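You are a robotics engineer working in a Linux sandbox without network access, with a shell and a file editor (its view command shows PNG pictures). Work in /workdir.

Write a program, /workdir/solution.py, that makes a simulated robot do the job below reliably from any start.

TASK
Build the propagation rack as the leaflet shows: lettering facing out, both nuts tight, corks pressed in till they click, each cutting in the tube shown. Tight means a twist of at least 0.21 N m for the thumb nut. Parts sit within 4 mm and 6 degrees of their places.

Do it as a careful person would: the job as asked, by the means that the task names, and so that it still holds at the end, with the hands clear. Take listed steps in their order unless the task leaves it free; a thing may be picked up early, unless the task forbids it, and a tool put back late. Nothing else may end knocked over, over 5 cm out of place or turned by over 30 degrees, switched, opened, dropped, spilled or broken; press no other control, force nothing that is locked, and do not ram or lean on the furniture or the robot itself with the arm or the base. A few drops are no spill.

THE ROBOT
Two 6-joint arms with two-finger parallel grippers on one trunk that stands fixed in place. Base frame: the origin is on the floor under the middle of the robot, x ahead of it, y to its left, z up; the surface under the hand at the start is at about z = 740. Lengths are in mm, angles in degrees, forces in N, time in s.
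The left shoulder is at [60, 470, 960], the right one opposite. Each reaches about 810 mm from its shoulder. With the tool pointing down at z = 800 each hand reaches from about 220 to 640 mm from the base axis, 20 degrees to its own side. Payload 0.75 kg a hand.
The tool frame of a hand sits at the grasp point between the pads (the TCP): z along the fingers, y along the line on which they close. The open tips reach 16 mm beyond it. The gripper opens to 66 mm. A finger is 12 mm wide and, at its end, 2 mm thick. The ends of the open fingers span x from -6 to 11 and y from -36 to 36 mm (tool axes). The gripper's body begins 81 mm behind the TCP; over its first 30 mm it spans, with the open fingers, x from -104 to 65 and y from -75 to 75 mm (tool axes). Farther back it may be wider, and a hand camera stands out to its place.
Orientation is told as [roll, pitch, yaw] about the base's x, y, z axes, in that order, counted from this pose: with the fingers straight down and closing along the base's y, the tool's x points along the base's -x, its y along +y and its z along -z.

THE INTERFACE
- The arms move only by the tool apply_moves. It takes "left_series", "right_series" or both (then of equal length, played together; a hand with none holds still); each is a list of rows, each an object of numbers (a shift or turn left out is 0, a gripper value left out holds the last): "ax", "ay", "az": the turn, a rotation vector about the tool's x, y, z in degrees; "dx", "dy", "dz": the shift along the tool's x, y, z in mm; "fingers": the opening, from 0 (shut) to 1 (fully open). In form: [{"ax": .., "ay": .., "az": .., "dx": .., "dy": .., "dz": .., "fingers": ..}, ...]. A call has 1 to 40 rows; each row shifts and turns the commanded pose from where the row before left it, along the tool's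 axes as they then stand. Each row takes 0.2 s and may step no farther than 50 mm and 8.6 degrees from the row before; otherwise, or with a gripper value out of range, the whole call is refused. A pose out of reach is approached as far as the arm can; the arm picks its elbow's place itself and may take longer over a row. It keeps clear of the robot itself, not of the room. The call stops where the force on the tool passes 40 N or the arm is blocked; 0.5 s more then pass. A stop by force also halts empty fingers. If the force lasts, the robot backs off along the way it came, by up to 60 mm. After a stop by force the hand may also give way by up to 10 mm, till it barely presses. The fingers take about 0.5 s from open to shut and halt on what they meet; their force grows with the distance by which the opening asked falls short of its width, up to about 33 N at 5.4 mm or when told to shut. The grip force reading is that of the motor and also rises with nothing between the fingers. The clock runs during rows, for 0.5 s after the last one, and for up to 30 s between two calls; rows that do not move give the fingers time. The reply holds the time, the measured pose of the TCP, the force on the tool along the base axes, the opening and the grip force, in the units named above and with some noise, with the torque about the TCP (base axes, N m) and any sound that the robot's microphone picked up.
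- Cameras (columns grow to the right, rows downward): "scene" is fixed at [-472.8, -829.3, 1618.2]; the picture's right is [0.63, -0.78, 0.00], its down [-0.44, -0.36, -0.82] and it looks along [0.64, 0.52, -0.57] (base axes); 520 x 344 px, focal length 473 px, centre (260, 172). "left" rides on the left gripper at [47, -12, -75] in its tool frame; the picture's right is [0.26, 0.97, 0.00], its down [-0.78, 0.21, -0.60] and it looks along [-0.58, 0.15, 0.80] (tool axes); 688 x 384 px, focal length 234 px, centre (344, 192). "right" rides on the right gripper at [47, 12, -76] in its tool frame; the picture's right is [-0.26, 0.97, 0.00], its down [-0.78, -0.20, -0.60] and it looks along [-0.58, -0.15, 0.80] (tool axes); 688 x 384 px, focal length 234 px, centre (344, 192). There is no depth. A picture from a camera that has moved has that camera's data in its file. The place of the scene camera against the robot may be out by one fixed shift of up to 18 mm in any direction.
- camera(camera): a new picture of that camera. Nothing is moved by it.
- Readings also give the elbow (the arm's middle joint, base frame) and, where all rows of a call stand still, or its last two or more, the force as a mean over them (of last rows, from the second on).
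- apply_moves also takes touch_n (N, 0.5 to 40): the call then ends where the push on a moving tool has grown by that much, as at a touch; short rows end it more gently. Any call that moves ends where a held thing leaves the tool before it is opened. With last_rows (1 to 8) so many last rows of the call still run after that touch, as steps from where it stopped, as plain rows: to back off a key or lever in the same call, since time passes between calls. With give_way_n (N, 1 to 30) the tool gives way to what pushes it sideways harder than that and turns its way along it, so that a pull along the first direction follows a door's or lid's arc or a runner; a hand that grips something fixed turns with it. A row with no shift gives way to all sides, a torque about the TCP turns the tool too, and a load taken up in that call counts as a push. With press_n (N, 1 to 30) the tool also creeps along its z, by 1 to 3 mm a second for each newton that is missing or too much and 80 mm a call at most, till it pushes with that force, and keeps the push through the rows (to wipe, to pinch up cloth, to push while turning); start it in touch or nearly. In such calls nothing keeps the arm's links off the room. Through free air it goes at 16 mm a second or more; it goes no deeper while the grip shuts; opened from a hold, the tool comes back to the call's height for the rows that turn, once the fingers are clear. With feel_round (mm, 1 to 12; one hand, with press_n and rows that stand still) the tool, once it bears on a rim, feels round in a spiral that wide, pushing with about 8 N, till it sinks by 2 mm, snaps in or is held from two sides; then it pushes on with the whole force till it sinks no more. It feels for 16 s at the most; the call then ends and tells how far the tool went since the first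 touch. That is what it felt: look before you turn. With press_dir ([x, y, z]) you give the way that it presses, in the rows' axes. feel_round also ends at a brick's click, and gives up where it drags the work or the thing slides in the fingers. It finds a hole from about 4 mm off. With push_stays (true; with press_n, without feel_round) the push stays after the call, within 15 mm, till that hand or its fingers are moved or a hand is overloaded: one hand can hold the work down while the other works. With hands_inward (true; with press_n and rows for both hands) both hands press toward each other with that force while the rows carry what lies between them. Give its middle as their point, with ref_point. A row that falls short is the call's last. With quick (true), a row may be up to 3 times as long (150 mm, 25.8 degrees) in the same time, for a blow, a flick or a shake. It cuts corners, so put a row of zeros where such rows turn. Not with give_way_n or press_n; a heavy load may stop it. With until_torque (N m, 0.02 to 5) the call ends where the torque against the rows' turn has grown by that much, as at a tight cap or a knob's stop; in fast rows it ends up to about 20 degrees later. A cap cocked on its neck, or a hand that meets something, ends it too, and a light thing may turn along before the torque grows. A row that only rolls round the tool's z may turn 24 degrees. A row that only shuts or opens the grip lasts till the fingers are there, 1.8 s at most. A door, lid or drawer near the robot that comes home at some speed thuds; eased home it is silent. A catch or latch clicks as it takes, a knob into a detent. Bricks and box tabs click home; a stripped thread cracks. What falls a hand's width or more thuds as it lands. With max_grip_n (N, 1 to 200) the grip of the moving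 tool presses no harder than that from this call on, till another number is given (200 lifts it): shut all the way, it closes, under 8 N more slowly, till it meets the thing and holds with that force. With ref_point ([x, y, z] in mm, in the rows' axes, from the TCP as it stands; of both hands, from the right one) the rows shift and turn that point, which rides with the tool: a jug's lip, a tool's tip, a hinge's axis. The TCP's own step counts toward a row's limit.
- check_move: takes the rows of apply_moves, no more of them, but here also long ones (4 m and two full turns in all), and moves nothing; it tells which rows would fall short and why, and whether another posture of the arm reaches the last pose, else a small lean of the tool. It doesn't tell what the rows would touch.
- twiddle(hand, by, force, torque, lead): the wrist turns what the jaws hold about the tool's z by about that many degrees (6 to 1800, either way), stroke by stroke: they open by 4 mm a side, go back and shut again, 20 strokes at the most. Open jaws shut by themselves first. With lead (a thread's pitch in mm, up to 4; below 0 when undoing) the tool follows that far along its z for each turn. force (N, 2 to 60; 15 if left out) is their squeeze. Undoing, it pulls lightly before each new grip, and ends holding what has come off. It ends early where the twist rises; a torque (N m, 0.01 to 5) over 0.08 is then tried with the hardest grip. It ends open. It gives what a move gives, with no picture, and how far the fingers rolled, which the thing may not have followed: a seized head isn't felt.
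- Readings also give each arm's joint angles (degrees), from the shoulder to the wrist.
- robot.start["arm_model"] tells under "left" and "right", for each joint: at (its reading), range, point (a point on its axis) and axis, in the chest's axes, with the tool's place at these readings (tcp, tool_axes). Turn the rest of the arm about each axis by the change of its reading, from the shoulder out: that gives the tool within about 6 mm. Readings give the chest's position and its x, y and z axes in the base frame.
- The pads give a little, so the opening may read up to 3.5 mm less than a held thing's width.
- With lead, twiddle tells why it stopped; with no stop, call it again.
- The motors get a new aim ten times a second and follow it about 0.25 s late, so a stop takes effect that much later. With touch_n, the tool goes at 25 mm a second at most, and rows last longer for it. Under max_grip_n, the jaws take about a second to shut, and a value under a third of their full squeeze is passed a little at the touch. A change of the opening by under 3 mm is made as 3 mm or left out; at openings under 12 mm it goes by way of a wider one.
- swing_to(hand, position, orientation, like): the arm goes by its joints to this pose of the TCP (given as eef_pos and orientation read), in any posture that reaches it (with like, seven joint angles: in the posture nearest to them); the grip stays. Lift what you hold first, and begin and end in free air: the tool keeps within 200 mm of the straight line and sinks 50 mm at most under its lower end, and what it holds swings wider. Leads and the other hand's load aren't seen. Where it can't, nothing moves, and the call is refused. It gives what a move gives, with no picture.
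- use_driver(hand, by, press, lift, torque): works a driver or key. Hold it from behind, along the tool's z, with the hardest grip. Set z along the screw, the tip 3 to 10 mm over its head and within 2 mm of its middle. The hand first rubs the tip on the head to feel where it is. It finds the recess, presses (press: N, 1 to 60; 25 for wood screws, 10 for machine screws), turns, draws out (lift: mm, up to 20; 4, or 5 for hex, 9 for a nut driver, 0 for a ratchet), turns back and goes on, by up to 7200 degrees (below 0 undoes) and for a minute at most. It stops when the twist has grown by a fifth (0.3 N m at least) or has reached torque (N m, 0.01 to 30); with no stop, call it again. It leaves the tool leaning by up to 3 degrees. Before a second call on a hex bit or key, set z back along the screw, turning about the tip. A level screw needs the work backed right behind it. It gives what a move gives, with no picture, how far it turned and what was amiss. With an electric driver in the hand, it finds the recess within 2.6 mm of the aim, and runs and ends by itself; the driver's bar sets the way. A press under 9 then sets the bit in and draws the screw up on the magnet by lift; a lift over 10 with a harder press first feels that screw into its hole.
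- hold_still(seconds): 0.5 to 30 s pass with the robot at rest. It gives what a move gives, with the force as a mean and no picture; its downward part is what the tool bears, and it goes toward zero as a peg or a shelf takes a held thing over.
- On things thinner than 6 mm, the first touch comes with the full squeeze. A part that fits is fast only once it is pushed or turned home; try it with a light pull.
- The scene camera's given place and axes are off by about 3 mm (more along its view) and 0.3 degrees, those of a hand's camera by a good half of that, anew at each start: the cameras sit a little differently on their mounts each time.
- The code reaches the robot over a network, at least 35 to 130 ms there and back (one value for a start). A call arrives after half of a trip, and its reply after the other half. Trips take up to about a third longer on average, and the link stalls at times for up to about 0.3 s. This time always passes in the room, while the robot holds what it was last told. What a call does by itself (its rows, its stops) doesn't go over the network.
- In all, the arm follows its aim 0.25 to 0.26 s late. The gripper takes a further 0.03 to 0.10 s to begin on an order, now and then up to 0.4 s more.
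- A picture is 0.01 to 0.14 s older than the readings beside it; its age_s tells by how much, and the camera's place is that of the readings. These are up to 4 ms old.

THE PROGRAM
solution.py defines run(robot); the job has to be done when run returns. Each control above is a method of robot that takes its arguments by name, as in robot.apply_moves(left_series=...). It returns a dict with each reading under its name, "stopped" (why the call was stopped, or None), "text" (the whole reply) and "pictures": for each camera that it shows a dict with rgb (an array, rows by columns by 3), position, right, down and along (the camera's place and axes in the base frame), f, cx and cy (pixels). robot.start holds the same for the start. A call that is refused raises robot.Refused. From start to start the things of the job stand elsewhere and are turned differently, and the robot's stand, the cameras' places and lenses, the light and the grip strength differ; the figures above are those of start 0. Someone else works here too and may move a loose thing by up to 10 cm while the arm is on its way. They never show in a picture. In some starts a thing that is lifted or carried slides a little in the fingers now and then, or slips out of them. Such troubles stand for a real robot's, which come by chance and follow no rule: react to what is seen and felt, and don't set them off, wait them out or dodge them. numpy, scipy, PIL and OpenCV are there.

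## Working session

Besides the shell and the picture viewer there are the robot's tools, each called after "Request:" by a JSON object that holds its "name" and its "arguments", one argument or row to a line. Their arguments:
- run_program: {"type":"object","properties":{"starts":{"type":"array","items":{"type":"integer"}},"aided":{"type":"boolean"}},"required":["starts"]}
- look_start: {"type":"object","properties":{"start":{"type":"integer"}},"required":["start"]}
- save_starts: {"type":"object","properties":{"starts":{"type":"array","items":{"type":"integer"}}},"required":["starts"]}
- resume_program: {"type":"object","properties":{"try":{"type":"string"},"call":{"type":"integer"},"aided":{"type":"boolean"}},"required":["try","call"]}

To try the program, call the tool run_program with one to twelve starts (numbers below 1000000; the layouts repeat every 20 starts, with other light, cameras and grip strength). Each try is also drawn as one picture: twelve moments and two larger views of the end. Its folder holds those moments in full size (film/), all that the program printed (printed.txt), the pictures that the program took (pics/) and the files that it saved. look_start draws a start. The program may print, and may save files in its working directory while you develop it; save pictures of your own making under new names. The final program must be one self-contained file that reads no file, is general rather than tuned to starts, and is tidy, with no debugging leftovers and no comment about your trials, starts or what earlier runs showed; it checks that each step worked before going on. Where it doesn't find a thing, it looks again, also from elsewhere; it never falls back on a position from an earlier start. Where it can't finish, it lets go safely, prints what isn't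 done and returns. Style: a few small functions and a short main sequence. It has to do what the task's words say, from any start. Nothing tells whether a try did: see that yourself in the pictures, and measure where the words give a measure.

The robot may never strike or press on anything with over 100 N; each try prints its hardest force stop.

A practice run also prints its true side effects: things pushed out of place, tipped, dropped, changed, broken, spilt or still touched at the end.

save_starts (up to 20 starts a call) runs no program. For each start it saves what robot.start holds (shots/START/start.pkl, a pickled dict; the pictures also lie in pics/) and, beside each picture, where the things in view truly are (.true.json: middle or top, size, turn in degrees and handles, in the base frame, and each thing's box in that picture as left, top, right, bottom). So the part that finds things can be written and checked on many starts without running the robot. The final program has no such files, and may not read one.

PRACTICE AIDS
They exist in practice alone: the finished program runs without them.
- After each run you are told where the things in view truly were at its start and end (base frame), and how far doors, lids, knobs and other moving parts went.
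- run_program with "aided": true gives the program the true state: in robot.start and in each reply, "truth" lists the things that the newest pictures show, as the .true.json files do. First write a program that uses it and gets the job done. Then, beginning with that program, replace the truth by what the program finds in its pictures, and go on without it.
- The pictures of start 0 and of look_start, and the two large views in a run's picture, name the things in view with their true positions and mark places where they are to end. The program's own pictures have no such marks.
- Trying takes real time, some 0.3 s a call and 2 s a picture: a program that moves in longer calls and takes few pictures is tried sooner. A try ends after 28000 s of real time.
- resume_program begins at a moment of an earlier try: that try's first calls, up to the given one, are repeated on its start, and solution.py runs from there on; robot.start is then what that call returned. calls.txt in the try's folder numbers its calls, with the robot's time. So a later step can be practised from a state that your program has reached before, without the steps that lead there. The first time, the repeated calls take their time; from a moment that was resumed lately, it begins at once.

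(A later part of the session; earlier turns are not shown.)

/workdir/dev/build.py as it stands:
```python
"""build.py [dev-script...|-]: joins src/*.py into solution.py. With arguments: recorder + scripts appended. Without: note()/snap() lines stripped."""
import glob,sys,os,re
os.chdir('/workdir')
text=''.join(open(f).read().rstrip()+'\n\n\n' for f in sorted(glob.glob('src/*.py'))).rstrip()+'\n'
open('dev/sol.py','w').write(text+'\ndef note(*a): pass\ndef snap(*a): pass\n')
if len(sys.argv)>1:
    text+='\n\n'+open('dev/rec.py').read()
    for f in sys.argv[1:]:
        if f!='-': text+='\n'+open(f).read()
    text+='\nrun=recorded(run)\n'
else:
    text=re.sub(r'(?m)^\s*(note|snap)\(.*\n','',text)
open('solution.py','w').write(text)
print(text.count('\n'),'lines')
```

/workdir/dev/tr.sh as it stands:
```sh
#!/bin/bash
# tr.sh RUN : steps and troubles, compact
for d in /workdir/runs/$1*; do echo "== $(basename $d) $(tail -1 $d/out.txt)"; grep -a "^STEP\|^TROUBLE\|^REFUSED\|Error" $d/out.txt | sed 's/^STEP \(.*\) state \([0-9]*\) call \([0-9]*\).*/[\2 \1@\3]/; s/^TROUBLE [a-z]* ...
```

```bash
cd /workdir; for s in 220 221 226 230; do echo == $s; awk '/^GOAL/{f=1} f' runs/039_start$s/out.txt | grep -a "GOAL\|SEEN\|TROUBLE\|plan\|^take\|shut\|^fit\|down" | cut -c1-170; done
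```

```text
== 220
GOAL [510. -60. 756.]
  plan thumb nut inf inf
TROUBLE no grip brings the thumb nut to its place
fit thumb nut [382.66 266.11 755.86] 0.33 0.79 183.85 [0.8]
  plan thumb nut inf inf
TROUBLE no grip brings the thumb nut to its place
fit thumb nut [382.74 266.09 755.85] 0.28 0.86 179.95 [0.86]
  plan thumb nut inf inf
TROUBLE no grip brings the thumb nut to its place
fit thumb nut [382.57 265.39 755.56] 0.25 0.84 193.79 [0.83]
  plan thumb nut inf inf
TROUBLE no grip brings the thumb nut to its place
fit thumb nut [382.81 265.51 755.77] 0.16 0.76 188.82 [0.77]
fit thumb nut [396.76 255.99 748.3 ] 0.02 0.12 142.64 [0.12]
fit thumb nut [382.43 265.77 756.12] 0.18 0.76 195.2 [0.74]
SEEN after flip=1 [382.81 265.62 755.57] tilt 0.183307953565411 0.3812688422051981
GOAL [510. -60. 740.]
  plan thumb nut 6.36 6.41
take thumb nut left lean 40.25 width 30.0
  shut [ 0.51  0.5  -0.08  0.   -0.12  0.31] 29.0
  down [ 0.45 -0.71 -2.04 -0.06 -0.24 -0.35]
fit thumb nut [524.19 -67.75 747.71] 179.98 0.18 267.21 [0.18]
fit thumb nut [509.62 -59.35 748.32] 0.13 0.81 203.02 [0.81]
SEEN after flip=0 [510.   -59.51 747.77] tilt 0.12747120826447483 0.43367866692454515
== 221
GOAL [269. 100. 756.]
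  plan thumb nut inf 4.55
take thumb nut left lean 10.17 width 30.0
  shut [ 0.39  0.17 -0.71  0.37  0.19  0.19] 0.0
TROUBLE the thumb nut is not where it was
fit thumb nut [442.05 203.89 756.55] 0.25 0.03 181.68 [0.03]
fit thumb nut [382.4  165.47 757.08] 0.05 0.76 191.01 [0.75]
  plan thumb nut inf 4.2
take thumb nut left lean 9.98 width 30.0
  shut [ 1.57  1.21  1.43 -0.02  0.64 -0.  ] 28.4
  down [-0.1  -0.9  -0.15 -0.38 -0.01  0.02]
  plan thumb nut inf 7.56
take thumb nut right lean 19.95 width 30.0
  shut [-0.88 -0.64 -0.16 -0.19 -0.24  0.07] 28.4
take thumb nut left lean 73.16 width 15.0
  shut [-1.88  0.6   0.38  0.15 -0.15 -0.08] 14.7
  plan thumb nut 0.19 inf
  down [ 0.8   0.34 -3.11 -0.08  0.13 -0.12]
fit thumb nut [282.5   89.14 748.3 ] 0.01 0.03 191.98 [0.05]
fit thumb nut [267.69  99.41 749.98] 179.95 0.57 285.94 [0.39 0.57 0.39 0.09 0.08 0.06 0.09 0.07 0.01 0.19 0.15 0.27 0.25 0.26 0.26 0.26 0.16 0.25 0.08 0.09 0.07 0.08 0.0
fit thumb nut [430.21 -39.78 837.06] 10.24 0.31 43.74 [0.23 0.26 0.33 0.18 0.17 0.16 0.11 0.11 0.13 0.15 0.15 0.16 0.22 0.21 0.23 0.24 0.16 0.13 0.19 0.13 0.15 0.17 0.14 
fit thumb nut [437.   -22.57 872.88] 91.24 0.51 40.16 [0.25 0.35 0.3  0.33 0.31 0.35 0.16 0.33 0.33 0.39 0.47 0.36 0.43 0.32 0.2  0.3  0.43 0.39 0.33 0.37 0.33 0.34 0.44 
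fit thumb nut [404.89 -13.36 848.42] 0.0 0.22 111.38 [0.21 0.15 0.16 0.16 0.17 0.15 0.19 0.2  0.17 0.15 0.15 0.16 0.16 0.15 0.15 0.17 0.15 0.2  0.22 0.21 0.15 0.11 0.18 0
SEEN after flip=1 [268.07  99.57 750.53] tilt 179.94927842679527 0.19205941927072323
GOAL [269. 100. 740.]
  plan thumb nut inf 7.29
take thumb nut left lean 0.04 width 15.0
  shut [-0.45  0.11 -0.71  0.05  0.09 -0.01] 14.5
take thumb nut right lean 86.35 width 30.0
  shut [ 0.2   0.07  0.5  -0.22 -0.21  0.08] 28.4
  plan thumb nut 0.36 inf
  down [ 0.95  0.57  0.67  0.42 -0.19 -0.1 ]
fit thumb nut [280.33  92.96 748.32] 179.97 0.13 262.35 [0.11]
fit thumb nut [270.78 101.52 748.32] 0.12 0.8 194.08 [0.8]
SEEN after flip=0 [271.16 101.36 747.77] tilt 0.11928829958322901 0.42272627031874543
== 226
GOAL [257. 160. 756.]
  plan thumb nut inf 7.59
take thumb nut left lean 10.39 width 30.0
  shut [ 0.56 -0.65  0.17  0.05  0.24  0.55] 28.3
take thumb nut right lean 90.65 width 15.0
  shut [ 0.79  0.31 -0.32  0.16  0.24  0.17] 14.5
  plan thumb nut inf inf
TROUBLE no grip brings the thumb nut to its place
  plan thumb nut inf inf
TROUBLE no grip brings the thumb nut to its place
  plan thumb nut inf inf
TROUBLE no grip brings the thumb nut to its place
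  plan thumb nut inf inf
TROUBLE no grip brings the thumb nut to its place
    look_closer(W,nut); tell('SEEN after flip=%d'%flip)
== 230
GOAL [ 510. -260.  756.]
  plan thumb nut inf inf
TROUBLE no grip brings the thumb nut to its place
fit thumb nut [387.23 210.43 755.73] 0.93 0.81 194.19 [0.81]
  plan thumb nut inf inf
TROUBLE no grip brings the thumb nut to its place
fit thumb nut [387.5  210.36 756.54] 0.88 0.77 189.93 [0.77]
  plan thumb nut inf inf
TROUBLE no grip brings the thumb nut to its place
fit thumb nut [387.12 210.14 756.17] 0.89 0.82 181.93 [0.81]
  plan thumb nut inf inf
TROUBLE no grip brings the thumb nut to its place
fit thumb nut [387.36 210.43 756.5 ] 0.78 0.83 183.26 [0.83]
fit thumb nut [399.52 200.97 748.3 ] 0.01 0.2 132.44 [0.19]
fit thumb nut [387.4  210.57 756.49] 0.07 0.86 188.03 [0.85]
SEEN after flip=1 [387.78 210.42 755.94] tilt 0.06672086730850922 0.4797767249057373
GOAL [ 510. -260.  740.]
  plan thumb nut inf 7.97
take thumb nut left lean 10.06 width 30.0
  shut [-1.34 -1.25  1.04  0.25 -0.39 -0.09] 0.0
TROUBLE the thumb nut is not where it was
fit thumb nut [386.59 210.36 755.78] 0.07 0.03 192.41 [0.03]
fit thumb nut [379.32 264.67 756.65] 0.1 0.8 197.97 [0.78]
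  plan thumb nut inf 3.94
take thumb nut left lean 10.05 width 30.0
  shut [ 0.78 -0.48  0.94  0.03  0.03 -0.18] 28.9
  down [-1.11  0.32 -1.65  0.05  0.29  0.07]
  plan thumb nut inf 9.88
take thumb nut left lean 19.75 width 30.0
  shut [-0.37  0.15  1.48 -0.09 -0.17 -0.3 ] 28.4
  down [-1.06 -0.73 -0.44  0.02  0.41  0.3 ]
  plan thumb nut 2.3 inf
take thumb nut right lean 9.81 width 30.0
  shut [ 0.51  0.87 -0.82 -0.21  0.18  0.16] 29.2
  down [-1.57 -1.94 -3.17 -0.52  0.24  0.29]
fit thumb nut [ 519.59 -268.42  747.7 ] 180.0 0.11 197.43 [0.13]
fit thumb nut [ 510.58 -260.85  748.44] 1.17 0.57 164.3 [0.6  0.48 0.64 0.26 0.3  0.39 0.29 0.24 0.07 0.19 0.29 0.29 0.29 0.28 0.06 0.18 0.27 0.23 0.24 0.07 0.07 0.09 0.1
fit thumb nut [ 657.79 -163.22  756.38] 71.38 0.38 50.03 [0.28 0.29 0.33 0.28 0.21 0.23 0.21 0.33 0.4  0.34 0.4  0.33 0.26 0.23 0.24 0.26 0.23 0.27 0.26 0.36 0.38 0.37 0.
fit thumb nut [ 650.12 -196.88  778.4 ] 63.58 0.37 63.32 [0.27 0.28 0.35 0.29 0.28 0.27 0.36 0.3  0.29 0.24 0.27 0.25 0.3  0.25 0.16 0.24 0.22 0.26 0.28 0.31 0.3  0.24 0.
fit thumb nut [ 672.78 -206.79  764.35] 0.01 0.4 75.45 [0.4  0.31 0.4  0.35 0.4  0.38 0.44 0.38 0.33 0.32 0.34 0.32 0.4  0.38 0.34 0.3  0.32 0.37 0.36 0.42 0.29 0.29 0.35
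SEEN after flip=0 [ 510.96 -261.02  747.9 ] tilt 1.1697764573198464 0.18564415786024668
```

```bash
cd /workdir; python3 dev/build.py -; cd dev; export OMP_NUM_THREADS=1 OPENBLAS_NUM_THREADS=1; (python3 t_plan.py 0 1 2 3 4 5 6 7 8 9 > /tmp/a.txt 2>&1 &  python3 t_plan.py 10 11 12 13 14 15 16 17 18 19 > /tmp/b.txt 2>&1; wait); cat /tmp/a.txt /tmp/b.txt
```

```text
2131 lines
0 18 arc:r120/12
1 20 arc:r112/0 green:r^l7
2 16 arc:l112/20 green:r7
3 22 uprig:l^r8 nut:l_r5 arc:r116/12
4 21 uprig2:l^r5 arc:r152/12 pink :r^l6 purpl:r^l6
5 22 arc:r156/12 cork:r7
6 21 arc:r108/12 white:r^l7
7 20 nut:l_r5
8 21 pink :r^l6 white:r^l7 purpl:r^l6
9 21 uprig2:l^r5 arc:r124/0 green:r^l7
10 18
11 19 plate:l^r6 arc:l128/12 nut:l_r5 purpl:r^l6 green2:r^l5
12 19 white:r^l6
13 22 uprig:l^r6 arc:r116/12 white:r^l7
14 19 nut:l_r5 arc:r124/12 cork:l6 (skip) (skip) (skip) GREEN CUTTING!
15 20 uprig2:l^r5 arc:l144/12 nut:l_r5 arc:r188/0
16 21 arc:l88/28
17 21 uprig:l_l9 nut:l_r5 arc:r136/12 green:r^l6
18 20
19 24 uprig:l^r6 arc:r172/12 arc:r116/0 cork:l^r7
```

Request:
{"name": "run_program", "arguments": {
  "starts": [300,303,305,306,307,309,310,312,314,318,319,334]
}}

```text
start 300: the program ran to its end; ended at 3352 s after 1786 calls; force stops 0; side effects: none; picture: runs/040_start300/film.png
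truly, at the start (base frame, mm): rack base middle [401.0, -90.0, 753.0], turned -86.0 degrees; rack rail middle [258.0, -56.0, 746.0], turned -96.0 degrees; name plate middle [285.0, 255.0, 770.0], turned -90.0 degrees; rack upright middle [445.0, 305.0, 798.0], turned -90.0 degrees; rack upright middle [445.0, 205.0, 798.0], turned -90.0 degrees; rooting tube middle [306.0, -325.0, 804.0], turned -90.0 degrees; green cutting middle [426.0, -437.0, 845.0], turned -90.0 degrees; rooting tube middle [306.0, -381.0, 804.0], turned -90.0 degrees; pink cutting middle [425.0, -325.0, 845.0], turned -90.0 degrees; rooting tube middle [306.0, -437.0, 804.0], turned -90.0 degrees; white cutting middle [426.0, -493.0, 845.0], turned -90.0 degrees; rooting tube middle [307.0, -493.0, 804.0], turned -90.0 degrees; purple cutting middle [425.0, -381.0, 845.0], turned -90.0 degrees; thumb nut middle [388.0, 263.0, 757.0], turned -88.0 degrees; thumb nut middle [268.0, 181.0, 757.0], turned -69.0 degrees; bored cork middle [335.0, 336.0, 760.0], turned -90.0 degrees
truly, at the end (base frame, mm): rack base middle [402.0, -90.0, 753.0], turned -86.0 degrees; rack rail middle [414.0, -90.0, 833.0], turned -86.0 degrees; name plate middle [366.0, -92.0, 772.0], turned -86.0 degrees; rack upright middle [405.0, 56.0, 800.0], turned -88.0 degrees; rack upright middle [423.0, -234.0, 800.0], turned -88.0 degrees; rooting tube middle [409.0, 0.0, 806.0], turned 46.0 degrees; green cutting middle [446.0, 1.0, 851.0], turned -89.0 degrees; rooting tube middle [413.0, -59.0, 806.0], turned 65.0 degrees; pink cutting middle [450.0, -56.0, 851.0], turned -85.0 degrees; rooting tube middle [417.0, -120.0, 806.0], turned -56.0 degrees; white cutting middle [454.0, -116.0, 853.0], turned -85.0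 degrees; rooting tube middle [421.0, -179.0, 806.0], turned -160.0 degrees; purple cutting middle [457.0, -176.0, 851.0], turned -84.0 degrees; thumb nut middle [405.0, 56.0, 847.0], turned 127.0 degrees; thumb nut middle [423.0, -234.0, 847.0], turned 132.0 degrees; bored cork middle [414.0, -59.0, 862.0], turned 53.0 degrees

start 303: the program ran to its end; ended at 3228 s after 1744 calls; force stops 0; side effects: none; picture: runs/040_start303/film.png
truly, at the start (base frame, mm): rack base middle [458.0, -40.0, 753.0], turned -84.0 degrees; rack rail middle [320.0, -35.0, 746.0], turned -94.0 degrees; name plate middle [335.0, 305.0, 770.0], turned -90.0 degrees; rack upright middle [589.0, 387.0, 748.0], turned -5.0 degrees; rack upright middle [495.0, 255.0, 798.0], turned -90.0 degrees; rooting tube middle [330.0, -279.0, 804.0], turned -86.0 degrees; green cutting middle [458.0, -381.0, 845.0], turned -86.0 degrees; rooting tube middle [334.0, -335.0, 804.0], turned -86.0 degrees; pink cutting middle [449.0, -270.0, 845.0], turned -86.0 degrees; rooting tube middle [338.0, -391.0, 804.0], turned -86.0 degrees; white cutting middle [462.0, -437.0, 845.0], turned -86.0 degrees; rooting tube middle [343.0, -447.0, 804.0], turned -86.0 degrees; purple cutting middle [453.0, -326.0, 845.0], turned -86.0 degrees; thumb nut middle [438.0, 350.0, 757.0], turned -90.0 degrees; thumb nut middle [438.0, 260.0, 757.0], turned -90.0 degrees; bored cork middle [385.0, 386.0, 760.0], turned -90.0 degrees
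truly, at the end (base frame, mm): rack base middle [458.0, -40.0, 753.0], turned -84.0 degrees; rack rail middle [470.0, -40.0, 833.0], turned -84.0 degrees; name plate middle [423.0, -44.0, 772.0], turned -84.0 degrees; rack upright middle [455.0, 106.0, 800.0], turned 95.0 degrees; rack upright middle [486.0, -183.0, 800.0], turned -86.0 degrees; rooting tube middle [461.0, 51.0, 806.0], turned 36.0 degrees; green cutting middle [498.0, 50.0, 851.0], turned -90.0 degrees; rooting tube middle [468.0, -9.0, 806.0], turned 21.0 degrees; pink cutting middle [505.0, -8.0, 851.0], turned -88.0 degrees; rooting tube middle [474.0, -69.0, 806.0], turned 51.0 degrees; white cutting middle [510.0, -63.0, 851.0], turned -82.0 degrees; rooting tube middle [481.0, -128.0, 806.0], turned -111.0 degrees; purple cutting middle [518.0, -126.0, 851.0], turned -86.0 degrees; thumb nut middle [455.0, 106.0, 847.0], turned -51.0 degrees; thumb nut middle [486.0, -183.0, 847.0], turned 84.0 degrees; bored cork middle [461.0, 51.0, 862.0], turned 6.0 degrees

start 305: the program ran to its end; ended at 3163 s after 1763 calls; force stops 0; side effects: none; picture: runs/040_start305/film.png
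truly, at the start (base frame, mm): rack base middle [423.0, -73.0, 753.0], turned -84.0 degrees; rack rail middle [259.0, -100.0, 746.0], turned -86.0 degrees; name plate middle [285.0, 255.0, 770.0], turned -90.0 degrees; rack upright middle [445.0, 305.0, 798.0], turned -90.0 degrees; rack upright middle [445.0, 205.0, 798.0], turned -90.0 degrees; rooting tube middle [315.0, -318.0, 804.0], turned -89.0 degrees; green cutting middle [437.0, -426.0, 845.0], turned -89.0 degrees; rooting tube middle [316.0, -374.0, 804.0], turned -89.0 degrees; pink cutting middle [434.0, -314.0, 845.0], turned -89.0 degrees; rooting tube middle [318.0, -430.0, 804.0], turned -89.0 degrees; white cutting middle [439.0, -482.0, 845.0], turned -89.0 degrees; rooting tube middle [319.0, -486.0, 804.0], turned -89.0 degrees; purple cutting middle [436.0, -370.0, 845.0], turned -89.0 degrees; thumb nut middle [388.0, 300.0, 757.0], turned -90.0 degrees; thumb nut middle [384.0, 376.0, 750.0], turned 176.0 degrees; bored cork middle [335.0, 336.0, 760.0], turned -90.0 degrees
truly, at the end (base frame, mm): rack base middle [423.0, -73.0, 753.0], turned -84.0 degrees; rack rail middle [436.0, -72.0, 833.0], turned -84.0 degrees; name plate middle [387.0, -76.0, 772.0], turned -84.0 degrees; rack upright middle [421.0, 73.0, 800.0], turned -85.0 degrees; rack upright middle [450.0, -215.0, 800.0], turned 96.0 degrees; rooting tube middle [428.0, 18.0, 806.0], turned 19.0 degrees; green cutting middle [464.0, 24.0, 851.0], turned -80.0 degrees; rooting tube middle [433.0, -41.0, 806.0], turned 49.0 degrees; pink cutting middle [469.0, -37.0, 851.0], turned -83.0 degrees; rooting tube middle [439.0, -101.0, 806.0], turned -68.0 degrees; white cutting middle [477.0, -99.0, 850.0], turned -87.0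 degrees; rooting tube middle [446.0, -160.0, 806.0], turned -8.0 degrees; purple cutting middle [483.0, -158.0, 852.0], turned -87.0 degrees; thumb nut middle [450.0, -215.0, 847.0], turned -100.0 degrees; thumb nut middle [421.0, 73.0, 847.0], turned -53.0 degrees; bored cork middle [428.0, 18.0, 862.0], turned 100.0 degrees

start 306: the program ran to its end; ended at 3280 s after 1863 calls; force stops 0; side effects: none; picture: runs/040_start306/film.png
truly, at the start (base frame, mm): rack base middle [441.0, -41.0, 753.0], turned -82.0 degrees; rack rail middle [321.0, -46.0, 746.0], turned -90.0 degrees; name plate middle [335.0, 305.0, 770.0], turned -90.0 degrees; rack upright middle [495.0, 355.0, 798.0], turned -90.0 degrees; rack upright middle [495.0, 255.0, 798.0], turned -90.0 degrees; rooting tube middle [354.0, -277.0, 804.0], turned -87.0 degrees; green cutting middle [478.0, -383.0, 845.0], turned -87.0 degrees; rooting tube middle [356.0, -333.0, 804.0], turned -87.0 degrees; pink cutting middle [473.0, -271.0, 845.0], turned -87.0 degrees; rooting tube middle [359.0, -389.0, 804.0], turned -87.0 degrees; white cutting middle [484.0, -497.0, 759.0], turned 119.0 degrees; rooting tube middle [361.0, -445.0, 804.0], turned -87.0 degrees; purple cutting middle [476.0, -327.0, 845.0], turned -87.0 degrees; thumb nut middle [438.0, 350.0, 757.0], turned -90.0 degrees; thumb nut middle [438.0, 260.0, 757.0], turned -90.0 degrees; bored cork middle [385.0, 386.0, 760.0], turned -90.0 degrees
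truly, at the end (base frame, mm): rack base middle [442.0, -40.0, 753.0], turned -82.0 degrees; rack rail middle [454.0, -40.0, 833.0], turned -82.0 degrees; name plate middle [407.0, -46.0, 772.0], turned -82.0 degrees; rack upright middle [433.0, 105.0, 800.0], turned -83.0 degrees; rack upright middle [474.0, -182.0, 800.0], turned -84.0 degrees; rooting tube middle [442.0, 50.0, 806.0], turned 18.0 degrees; green cutting middle [478.0, 56.0, 850.0], turned -80.0 degrees; rooting tube middle [450.0, -9.0, 806.0], turned 19.0 degrees; pink cutting middle [488.0, -5.0, 853.0], turned -82.0 degrees; rooting tube middle [459.0, -69.0, 806.0], turned 39.0 degrees; white cutting middle [496.0, -68.0, 853.0], turned -88.0 degrees; rooting tube middle [468.0, -128.0, 806.0], turned -126.0 degrees; purple cutting middle [505.0, -123.0, 853.0], turned -83.0 degrees; thumb nut middle [433.0, 105.0, 847.0], turned -137.0 degrees; thumb nut middle [474.0, -182.0, 847.0], turned -2.0 degrees; bored cork middle [443.0, 50.0, 862.0], turned -17.0 degrees

start 307: the program ran to its end; ended at 3023 s after 1596 calls; force stops 0; side effects: none; picture: runs/040_start307/film.png
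truly, at the start (base frame, mm): rack base middle [397.0, -58.0, 753.0], turned -93.0 degrees; rack rail middle [271.0, -88.0, 746.0], turned -85.0 degrees; name plate middle [285.0, 255.0, 770.0], turned -90.0 degrees; rack upright middle [445.0, 305.0, 798.0], turned -90.0 degrees; rack upright middle [445.0, 205.0, 798.0], turned -90.0 degrees; rooting tube middle [279.0, -320.0, 804.0], turned -88.0 degrees; green cutting middle [403.0, -427.0, 845.0], turned -88.0 degrees; rooting tube middle [281.0, -376.0, 804.0], turned -88.0 degrees; pink cutting middle [399.0, -316.0, 845.0], turned -88.0 degrees; rooting tube middle [283.0, -432.0, 804.0], turned -88.0 degrees; white cutting middle [405.0, -483.0, 845.0], turned -88.0 degrees; rooting tube middle [285.0, -488.0, 804.0], turned -88.0 degrees; purple cutting middle [401.0, -372.0, 845.0], turned -88.0 degrees; thumb nut middle [380.0, 262.0, 757.0], turned 93.0 degrees; thumb nut middle [393.0, 182.0, 757.0], turned -102.0 degrees; bored cork middle [335.0, 336.0, 760.0], turned -90.0 degrees
truly, at the end (base frame, mm): rack base middle [397.0, -58.0, 753.0], turned -93.0 degrees; rack rail middle [410.0, -60.0, 833.0], turned -93.0 degrees; name plate middle [361.0, -57.0, 772.0], turned -93.0 degrees; rack upright middle [416.0, 86.0, 800.0], turned -94.0 degrees; rack upright middle [402.0, -203.0, 800.0], turned 86.0 degrees; rooting tube middle [415.0, 30.0, 806.0], turned 84.0 degrees; green cutting middle [451.0, 27.0, 851.0], turned -95.0 degrees; rooting tube middle [412.0, -29.0, 806.0], turned 60.0 degrees; pink cutting middle [449.0, -30.0, 851.0], turned -92.0 degrees; rooting tube middle [409.0, -89.0, 806.0], turned -55.0 degrees; white cutting middle [447.0, -91.0, 852.0], turned -92.0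 degrees; rooting tube middle [406.0, -149.0, 806.0], turned 14.0 degrees; purple cutting middle [443.0, -151.0, 851.0], turned -94.0 degrees; thumb nut middle [416.0, 86.0, 847.0], turned 124.0 degrees; thumb nut middle [402.0, -203.0, 847.0], turned 44.0 degrees; bored cork middle [415.0, 30.0, 862.0], turned -1.0 degrees

start 309: the program ran to its end; ended at 3127 s after 1625 calls; force stops 0; side effects: none; picture: runs/040_start309/film.png
truly, at the start (base frame, mm): rack base middle [477.0, -24.0, 753.0], turned -97.0 degrees; rack rail middle [351.0, 4.0, 746.0], turned 90.0 degrees; name plate middle [335.0, 305.0, 770.0], turned -90.0 degrees; rack upright middle [593.0, 393.0, 766.0], turned 92.0 degrees; rack upright middle [495.0, 255.0, 798.0], turned -90.0 degrees; rooting tube middle [370.0, -266.0, 804.0], turned -90.0 degrees; green cutting middle [301.0, -288.0, 759.0], turned 144.0 degrees; rooting tube middle [370.0, -322.0, 804.0], turned -90.0 degrees; pink cutting middle [490.0, -266.0, 845.0], turned -90.0 degrees; rooting tube middle [370.0, -378.0, 804.0], turned -90.0 degrees; white cutting middle [490.0, -434.0, 845.0], turned -90.0 degrees; rooting tube middle [370.0, -434.0, 804.0], turned -90.0 degrees; purple cutting middle [490.0, -322.0, 845.0], turned -90.0 degrees; thumb nut middle [438.0, 350.0, 757.0], turned -90.0 degrees; thumb nut middle [438.0, 260.0, 757.0], turned -90.0 degrees; bored cork middle [385.0, 386.0, 760.0], turned -90.0 degrees
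truly, at the end (base frame, mm): rack base middle [473.0, -18.0, 753.0], turned -99.0 degrees; rack rail middle [485.0, -21.0, 833.0], turned 81.0 degrees; name plate middle [438.0, -13.0, 772.0], turned -99.0 degrees; rack upright middle [507.0, 123.0, 800.0], turned 81.0 degrees; rack upright middle [462.0, -163.0, 800.0], turned -101.0 degrees; rooting tube middle [500.0, 68.0, 806.0], turned 3.0 degrees; green cutting middle [537.0, 65.0, 852.0], turned -95.0 degrees; rooting tube middle [490.0, 9.0, 806.0], turned 20.0 degrees; pink cutting middle [527.0, 4.0, 852.0], turned -99.0 degrees; rooting tube middle [481.0, -50.0, 806.0], turned 36.0 degrees; white cutting middle [517.0, -57.0, 851.0], turned -101.0 degrees; rooting tube middle [472.0, -109.0, 806.0], turned -143.0 degrees; purple cutting middle [508.0, -113.0, 852.0], turned -97.0 degrees; thumb nut middle [507.0, 123.0, 847.0], turned 89.0 degrees; thumb nut middle [462.0, -163.0, 847.0], turned -156.0 degrees; bored cork middle [501.0, 68.0, 862.0], turned 152.0 degrees

start 310: the program ran to its end; ended at 2879 s after 1540 calls; force stops 0; side effects: none; picture: runs/040_start310/film.png
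truly, at the start (base frame, mm): rack base middle [420.0, -40.0, 753.0], turned 92.0 degrees; rack rail middle [289.0, -75.0, 746.0], turned 78.0 degrees; name plate middle [285.0, 255.0, 770.0], turned -90.0 degrees; rack upright middle [445.0, 305.0, 798.0], turned -90.0 degrees; rack upright middle [445.0, 205.0, 798.0], turned -90.0 degrees; rooting tube middle [292.0, -327.0, 804.0], turned -87.0 degrees; green cutting middle [417.0, -433.0, 845.0], turned -87.0 degrees; rooting tube middle [295.0, -383.0, 804.0], turned -87.0 degrees; pink cutting middle [412.0, -321.0, 845.0], turned -87.0 degrees; rooting tube middle [298.0, -439.0, 804.0], turned -87.0 degrees; white cutting middle [420.0, -489.0, 845.0], turned -87.0 degrees; rooting tube middle [300.0, -495.0, 804.0], turned -87.0 degrees; purple cutting middle [414.0, -377.0, 845.0], turned -87.0 degrees; thumb nut middle [384.0, 320.0, 757.0], turned -4.0 degrees; thumb nut middle [388.0, 210.0, 757.0], turned -90.0 degrees; bored cork middle [335.0, 336.0, 760.0], turned -90.0 degrees
truly, at the end (base frame, mm): rack base middle [420.0, -40.0, 753.0], turned 92.0 degrees; rack rail middle [408.0, -40.0, 833.0], turned 92.0 degrees; name plate middle [457.0, -39.0, 772.0], turned 92.0 degrees; rack upright middle [404.0, 105.0, 800.0], turned -88.0 degrees; rack upright middle [413.0, -185.0, 800.0], turned -90.0 degrees; rooting tube middle [404.0, 50.0, 806.0], turned 30.0 degrees; green cutting middle [374.0, -125.0, 851.0], turned 83.0 degrees; rooting tube middle [406.0, -10.0, 806.0], turned 66.0 degrees; pink cutting middle [371.0, -65.0, 850.0], turned 84.0 degrees; rooting tube middle [408.0, -70.0, 806.0], turned 48.0 degrees; white cutting middle [369.0, -3.0, 851.0], turned 79.0 degrees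; rooting tube middle [411.0, -129.0, 806.0], turned 32.0 degrees; purple cutting middle [371.0, 66.0, 851.0], turned 65.0 degrees; thumb nut middle [404.0, 105.0, 847.0], turned -26.0 degrees; thumb nut middle [413.0, -185.0, 847.0], turned 64.0 degrees; bored cork middle [403.0, 51.0, 862.0], turned 3.0 degrees

start 312: the program ran to its end; ended at 3034 s after 1629 calls; force stops 0; side effects: none; picture: runs/040_start312/film.png
truly, at the start (base frame, mm): rack base middle [465.0, -15.0, 753.0], turned -82.0 degrees; rack rail middle [301.0, -13.0, 746.0], turned -88.0 degrees; name plate middle [335.0, 305.0, 770.0], turned -90.0 degrees; rack upright middle [495.0, 355.0, 798.0], turned -90.0 degrees; rack upright middle [495.0, 255.0, 798.0], turned -90.0 degrees; rooting tube middle [370.0, -266.0, 804.0], turned -90.0 degrees; green cutting middle [490.0, -378.0, 845.0], turned -90.0 degrees; rooting tube middle [370.0, -322.0, 804.0], turned -90.0 degrees; pink cutting middle [490.0, -266.0, 845.0], turned -90.0 degrees; rooting tube middle [370.0, -378.0, 804.0], turned -90.0 degrees; white cutting middle [479.0, -493.0, 759.0], turned 75.0 degrees; rooting tube middle [370.0, -434.0, 804.0], turned -90.0 degrees; purple cutting middle [490.0, -322.0, 845.0], turned -90.0 degrees; thumb nut middle [440.0, 313.0, 757.0], turned -24.0 degrees; thumb nut middle [438.0, 260.0, 757.0], turned -90.0 degrees; bored cork middle [385.0, 386.0, 760.0], turned -90.0 degrees
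truly, at the end (base frame, mm): rack base middle [466.0, -15.0, 753.0], turned -82.0 degrees; rack rail middle [477.0, -15.0, 833.0], turned -82.0 degrees; name plate middle [430.0, -21.0, 772.0], turned -82.0 degrees; rack upright middle [456.0, 130.0, 800.0], turned -83.0 degrees; rack upright middle [499.0, -157.0, 800.0], turned -84.0 degrees; rooting tube middle [465.0, 75.0, 806.0], turned 35.0 degrees; green cutting middle [501.0, 84.0, 851.0], turned -77.0 degrees; rooting tube middle [474.0, 16.0, 806.0], turned 21.0 degrees; pink cutting middle [510.0, 22.0, 851.0], turned -79.0 degrees; rooting tube middle [483.0, -44.0, 806.0], turned 24.0 degrees; white cutting middle [519.0, -40.0, 851.0], turned -83.0 degrees; rooting tube middle [492.0, -103.0, 806.0], turned 57.0 degrees; purple cutting middle [528.0, -95.0, 853.0], turned -77.0 degrees; thumb nut middle [456.0, 130.0, 847.0], turned 167.0 degrees; thumb nut middle [499.0, -157.0, 847.0], turned -140.0 degrees; bored cork middle [466.0, 75.0, 862.0], turned 11.0 degrees

start 314: the program ran to its end; ended at 3182 s after 1682 calls; force stops 0; side effects: none; picture: runs/040_start314/film.png
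truly, at the start (base frame, mm): rack base middle [502.0, 33.0, 753.0], turned -86.0 degrees; rack rail middle [353.0, 22.0, 746.0], turned -101.0 degrees; name plate middle [385.0, 355.0, 770.0], turned -90.0 degrees; rack upright middle [545.0, 405.0, 798.0], turned -90.0 degrees; rack upright middle [545.0, 305.0, 798.0], turned -90.0 degrees; rooting tube middle [411.0, -231.0, 804.0], turned -89.0 degrees; green cutting middle [704.0, -386.0, 759.0], turned -171.0 degrees; rooting tube middle [413.0, -287.0, 804.0], turned -89.0 degrees; pink cutting middle [531.0, -228.0, 845.0], turned -89.0 degrees; rooting tube middle [414.0, -343.0, 804.0], turned -89.0 degrees; white cutting middle [535.0, -396.0, 845.0], turned -89.0 degrees; purple cutting middle [532.0, -284.0, 845.0], turned -89.0 degrees; thumb nut middle [488.0, 400.0, 757.0], turned -90.0 degrees; thumb nut middle [488.0, 310.0, 757.0], turned -90.0 degrees; bored cork middle [435.0, 436.0, 760.0], turned -90.0 degrees; bored cork middle [435.0, 382.0, 760.0], turned -90.0 degrees
truly, at the end (base frame, mm): rack base middle [502.0, 33.0, 753.0], turned -86.0 degrees; rack rail middle [515.0, 32.0, 833.0], turned -86.0 degrees; name plate middle [466.0, 30.0, 772.0], turned -86.0 degrees; rack upright middle [525.0, -111.0, 800.0], turned -88.0 degrees; rooting tube middle [509.0, 123.0, 806.0], turned -3.0 degrees; green cutting middle [546.0, 123.0, 853.0], turned -90.0 degrees; rooting tube middle [513.0, 63.0, 806.0], turned 14.0 degrees; pink cutting middle [550.0, 68.0, 850.0], turned -82.0 degrees; rooting tube middle [518.0, 3.0, 806.0], turned 16.0 degrees; white cutting middle [555.0, 4.0, 851.0], turned -88.0 degrees; rooting tube middle [522.0, -57.0, 806.0], turned 53.0 degrees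; purple cutting middle [559.0, -52.0, 851.0], turned -82.0 degrees; thumb nut middle [503.0, 178.0, 847.0], turned -60.0 degrees; thumb nut middle [525.0, -111.0, 847.0], turned -117.0 degrees; bored cork middle [509.0, 123.0, 862.0], turned 5.0 degrees; bored cork middle [514.0, 63.0, 862.0], turned 4.0 degrees

start 318: the program ran to its end; ended at 2831 s after 1508 calls; force stops 0; side effects: none; picture: runs/040_start318/film.png
truly, at the start (base frame, mm): rack base middle [450.0, -29.0, 753.0], turned -83.0 degrees; rack rail middle [319.0, -29.0, 746.0], turned -92.0 degrees; name plate middle [335.0, 305.0, 770.0], turned -90.0 degrees; rack upright middle [576.0, 345.0, 766.0], turned -154.0 degrees; rack upright middle [495.0, 255.0, 798.0], turned -90.0 degrees; rooting tube middle [363.0, -269.0, 804.0], turned -96.0 degrees; green cutting middle [471.0, -392.0, 845.0], turned -96.0 degrees; rooting tube middle [358.0, -325.0, 804.0], turned -96.0 degrees; pink cutting middle [482.0, -281.0, 845.0], turned -96.0 degrees; rooting tube middle [352.0, -380.0, 804.0], turned -96.0 degrees; white cutting middle [466.0, -448.0, 845.0], turned -96.0 degrees; rooting tube middle [347.0, -436.0, 804.0], turned -96.0 degrees; purple cutting middle [477.0, -336.0, 845.0], turned -96.0 degrees; thumb nut middle [438.0, 350.0, 757.0], turned -90.0 degrees; thumb nut middle [443.0, 240.0, 757.0], turned -97.0 degrees; bored cork middle [385.0, 386.0, 760.0], turned -90.0 degrees
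truly, at the end (base frame, mm): rack base middle [451.0, -29.0, 753.0], turned -83.0 degrees; rack rail middle [462.0, -28.0, 833.0], turned -83.0 degrees; name plate middle [414.0, -32.0, 772.0], turned -84.0 degrees; rack upright middle [445.0, 117.0, 800.0], turned 96.0 degrees; rack upright middle [480.0, -172.0, 800.0], turned -85.0 degrees; rooting tube middle [453.0, 62.0, 806.0], turned 16.0 degrees; green cutting middle [489.0, 66.0, 851.0], turned -84.0 degrees; rooting tube middle [460.0, 2.0, 806.0], turned 13.0 degrees; pink cutting middle [496.0, 3.0, 851.0], turned -87.0 degrees; rooting tube middle [467.0, -57.0, 806.0], turned 22.0 degrees; white cutting middle [504.0, -51.0, 854.0], turned -82.0 degrees; rooting tube middle [474.0, -116.0, 806.0], turned 68.0 degrees; purple cutting middle [511.0, -113.0, 854.0], turned -85.0 degrees; thumb nut middle [445.0, 117.0, 847.0], turned 127.0 degrees; thumb nut middle [480.0, -172.0, 847.0], turned -166.0 degrees; bored cork middle [453.0, 62.0, 862.0], turned -7.0 degrees

start 319: the program ran to its end; ended at 3043 s after 1762 calls; force stops 0; side effects: none; picture: runs/040_start319/film.png
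truly, at the start (base frame, mm): rack base middle [451.0, -181.0, 753.0], turned -80.0 degrees; rack rail middle [304.0, -193.0, 746.0], turned -91.0 degrees; name plate middle [335.0, 155.0, 770.0], turned -90.0 degrees; rack upright middle [597.0, 191.0, 748.0], turned -147.0 degrees; rack upright middle [495.0, 105.0, 798.0], turned -90.0 degrees; rooting tube middle [370.0, -416.0, 804.0], turned -90.0 degrees; green cutting middle [490.0, -528.0, 845.0], turned -90.0 degrees; rooting tube middle [370.0, -472.0, 804.0], turned -90.0 degrees; pink cutting middle [490.0, -416.0, 845.0], turned -90.0 degrees; rooting tube middle [370.0, -528.0, 804.0], turned -90.0 degrees; white cutting middle [490.0, -584.0, 845.0], turned -90.0 degrees; rooting tube middle [370.0, -584.0, 804.0], turned -90.0 degrees; purple cutting middle [490.0, -472.0, 845.0], turned -90.0 degrees; thumb nut middle [437.0, 164.0, 757.0], turned -73.0 degrees; thumb nut middle [439.0, 234.0, 757.0], turned 99.0 degrees; bored cork middle [385.0, 236.0, 760.0], turned -90.0 degrees
truly, at the end (base frame, mm): rack base middle [451.0, -181.0, 753.0], turned -80.0 degrees; rack rail middle [464.0, -179.0, 833.0], turned -80.0 degrees; name plate middle [416.0, -187.0, 772.0], turned -80.0 degrees; rack upright middle [439.0, -36.0, 800.0], turned 99.0 degrees; rack upright middle [488.0, -321.0, 800.0], turned 99.0 degrees; rooting tube middle [450.0, -90.0, 806.0], turned 56.0 degrees; green cutting middle [487.0, -85.0, 853.0], turned -83.0 degrees; rooting tube middle [460.0, -149.0, 806.0], turned 112.0 degrees; pink cutting middle [496.0, -140.0, 853.0], turned -77.0 degrees; rooting tube middle [470.0, -208.0, 806.0], turned 99.0 degrees; white cutting middle [507.0, -203.0, 851.0],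 turned -82.0 degrees; rooting tube middle [480.0, -267.0, 806.0], turned 10.0 degrees; purple cutting middle [517.0, -262.0, 852.0], turned -82.0 degrees; thumb nut middle [488.0, -321.0, 847.0], turned 16.0 degrees; thumb nut middle [439.0, -36.0, 847.0], turned 6.0 degrees; bored cork middle [450.0, -89.0, 862.0], turned -5.0 degrees

start 334: the program ran to its end; ended at 3109 s after 1763 calls; force stops 0; side effects: none; picture: runs/040_start334/film.png
truly, at the start (base frame, mm): rack base middle [502.0, 33.0, 753.0], turned -86.0 degrees; rack rail middle [353.0, 22.0, 746.0], turned -101.0 degrees; name plate middle [385.0, 355.0, 770.0], turned -90.0 degrees; rack upright middle [545.0, 405.0, 798.0], turned -90.0 degrees; rack upright middle [545.0, 305.0, 798.0], turned -90.0 degrees; rooting tube middle [411.0, -231.0, 804.0], turned -89.0 degrees; green cutting middle [704.0, -386.0, 759.0], turned -171.0 degrees; rooting tube middle [413.0, -287.0, 804.0], turned -89.0 degrees; pink cutting middle [531.0, -228.0, 845.0], turned -89.0 degrees; rooting tube middle [414.0, -343.0, 804.0], turned -89.0 degrees; white cutting middle [535.0, -396.0, 845.0], turned -89.0 degrees; rooting tube middle [416.0, -399.0, 804.0], turned -89.0 degrees; purple cutting middle [532.0, -284.0, 845.0], turned -89.0 degrees; thumb nut middle [488.0, 400.0, 757.0], turned -90.0 degrees; thumb nut middle [488.0, 310.0, 757.0], turned -90.0 degrees; bored cork middle [435.0, 436.0, 760.0], turned -90.0 degrees
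truly, at the end (base frame, mm): rack base middle [502.0, 33.0, 753.0], turned -86.0 degrees; rack rail middle [515.0, 33.0, 833.0], turned -85.0 degrees; name plate middle [467.0, 31.0, 772.0], turned -86.0 degrees; rack upright middle [503.0, 178.0, 800.0], turned -87.0 degrees; rack upright middle [525.0, -111.0, 800.0], turned 92.0 degrees; rooting tube middle [509.0, 123.0, 806.0], turned -8.0 degrees; green cutting middle [546.0, 124.0, 853.0], turned -88.0 degrees; rooting tube middle [513.0, 63.0, 806.0], turned 17.0 degrees; pink cutting middle [550.0, 65.0, 851.0], turned -86.0 degrees; rooting tube middle [518.0, 3.0, 806.0], turned 13.0 degrees; white cutting middle [554.0, 12.0, 851.0], turned -75.0 degrees; rooting tube middle [522.0, -56.0, 806.0], turned 49.0 degrees; purple cutting middle [559.0, -54.0, 851.0], turned -87.0 degrees; thumb nut middle [503.0, 178.0, 847.0], turned -54.0 degrees; thumb nut middle [525.0, -111.0, 847.0], turned -89.0 degrees; bored cork middle [509.0, 123.0, 862.0], turned 4.0 degrees
```

```bash
cd /workdir; cp -r src /tmp/src_040; mkdir -p keep; cp -r src keep/src_040; dev/tr.sh 040; grep -a "rake" runs/040_start3[13]4/out.txt
```

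```text
== 040_start300 cpu 202.8 calls 1786
 [1 plate@164] [2 upright@214] [3 upright@286] [4 rail@335] [5 nut@384] [6 nut@570] [7 tube@936] [8 tube@1012] [9 tube@1073] [10 tube@1135] !tube does not go in [11 cork@1233] [12 cork@1296] [13 cork@1360] [14 cork@1424] [15 green@1500] [16 pink@1601] [17 white@1662] [18 purple@1722]
== 040_start303 cpu 133.0 calls 1744
 [1 plate@77] [2 upright@122] [3 upright@196] [4 rail@262] [5 nut@313] [6 nut@524] [7 tube@958] [8 tube@1026] [9 tube@1086] [10 tube@1147] [11 cork@1209] [12 cork@1280] [13 cork@1353] [14 cork@1426] [15 green@1496] [16 pink@1559] [17 white@1619] [18 purple@1682]
== 040_start305 cpu 167.4 calls 1763
 [1 plate@91] [2 upright@136] [3 upright@232] [4 rail@277] [5 nut@324] [6 nut@523] [7 tube@898] [8 tube@960] [9 tube@1023] [10 tube@1081] [11 cork@1141] !cork lost !cork does not go in [12 cork@1310] [13 cork@1377] [14 cork@1448] [15 green@1515] [16 pink@1578] [17 white@1641] [18 purple@1699]
== 040_start306 cpu 153.4 calls 1863
 [1 plate@90] [2 upright@134] [3 upright@207] [4 rail@252] !right arm was stopped: the held thing left the tool [5 nut@326] [6 nut@488] [7 tube@912] !tube does not go in x3 [8 tube@1139] [9 tube@1199] [10 tube@1261] [11 cork@1321] [12 cork@1387] [13 cork@1456] [14 cork@1522] [15 green@1589] [16 pink@1654] [17 white@1714] [18 purple@1795]
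== 040_start307 cpu 192.9 calls 1596
 [1 plate@77] [2 upright@122] !upright does not go in x2 [3 upright@267] [4 rail@314] [5 nut@365] [6 nut@575] !left arm was stopped: the held thing left the tool [7 tube@844] [8 tube@901] [9 tube@960] [10 tube@1024] [11 cork@1088] [12 cork@1152] [13 cork@1212] [14 cork@1281] [15 green@1343] [16 pink@1404] [17 white@1468] [18 purple@1532]
== 040_start309 cpu 137.0 calls 1625
 [1 plate@91] [2 upright@156] [3 upright@228] [4 rail@293] [5 nut@343] [6 nut@548] !nut lost [7 tube@841] [8 tube@901] [9 tube@963] [10 tube@1029] [11 cork@1090] [12 cork@1152] [13 cork@1217] [14 cork@1289] [15 green@1351] [16 pink@1432] [17 white@1501] [18 purple@1562]
== 040_start310 cpu 172.0 calls 1540
 [1 plate@77] [2 upright@121] [3 upright@205] [4 rail@252] [5 nut@298] [6 nut@514] [7 tube@769] [8 tube@830] [9 tube@890] [10 tube@952] [11 cork@1013] [12 cork@1078] [13 cork@1146] [14 cork@1214] [15 purple@1280] [16 white@1341] [17 pink@1415] [18 green@1475]
== 040_start312 cpu 147.2 calls 1629
 [1 plate@90] [2 upright@133] [3 upright@210] [4 rail@254] [5 nut@299] [6 nut@516] [7 tube@755] [8 tube@823] [9 tube@884] [10 tube@953] !tube does not go in [11 cork@1069] [12 cork@1136] [13 cork@1209] [14 cork@1281] [15 green@1348] [16 pink@1410] [17 white@1477] [18 purple@1565]
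== 040_start314 cpu 129.4 calls 1682
 [1 plate@89] [2 upright@132] [3 upright@217] [4 rail@261] [5 nut@307] [6 nut@519] [7 tube@882] [8 tube@944] [9 tube@1006] [10 tube@1069] [11 cork@1133] [12 cork@1197] [13 cork@1268] [14 cork@1331] [15 pink@1395] [16 white@1455] [17 purple@1515] [18 green@1576] !green lost
== 040_start318 cpu 138.1 calls 1508
 [1 plate@77] [2 upright@131] [3 upright@203] [4 rail@249] [5 nut@294] [6 nut@479] [7 tube@733] [8 tube@797] [9 tube@863] [10 tube@924] [11 cork@984] [12 cork@1050] [13 cork@1121] [14 cork@1192] [15 green@1259] [16 pink@1322] [17 white@1382] [18 purple@1442]
== 040_start319 cpu 129.9 calls 1762
 [1 plate@77] [2 upright@123] !right arm finds no clear way [3 upright@220] [4 rail@292] [5 nut@339] [6 nut@609] [7 tube@994] [8 tube@1053] [9 tube@1115] [10 tube@1175] [11 cork@1235] [12 cork@1318] [13 cork@1381] [14 cork@1449] [15 green@1517] [16 pink@1576] [17 white@1635] [18 purple@1697]
== 040_start334 cpu 124.1 calls 1763
 [1 plate@89] [2 upright@140] [3 upright@215] [4 rail@260] [5 nut@309] [6 nut@537] [7 tube@901] [8 tube@958] [9 tube@1018] [10 tube@1077] [11 cork@1138] [12 cork@1208] !cork does not click [13 cork@1327] [14 cork@1396] [15 pink@1460] [16 white@1532] [17 purple@1593] [18 green@1655] !green lost
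runs/040_start314/out.txt:  rake inf 2.91
runs/040_start314/out.txt:  raked [-8.33  1.51  0.62 -0.44 -1.92  0.21] [12.4  2.4  3.7]
runs/040_start314/out.txt:  rake 2.64 inf
runs/040_start334/out.txt:  rake inf 3.6
runs/040_start334/out.txt:  raked [-5.93  0.34  1.71  0.25 -1.43  0.61] [12.1  2.   1.4]
runs/040_start334/out.txt:  rake 2.99 inf
```

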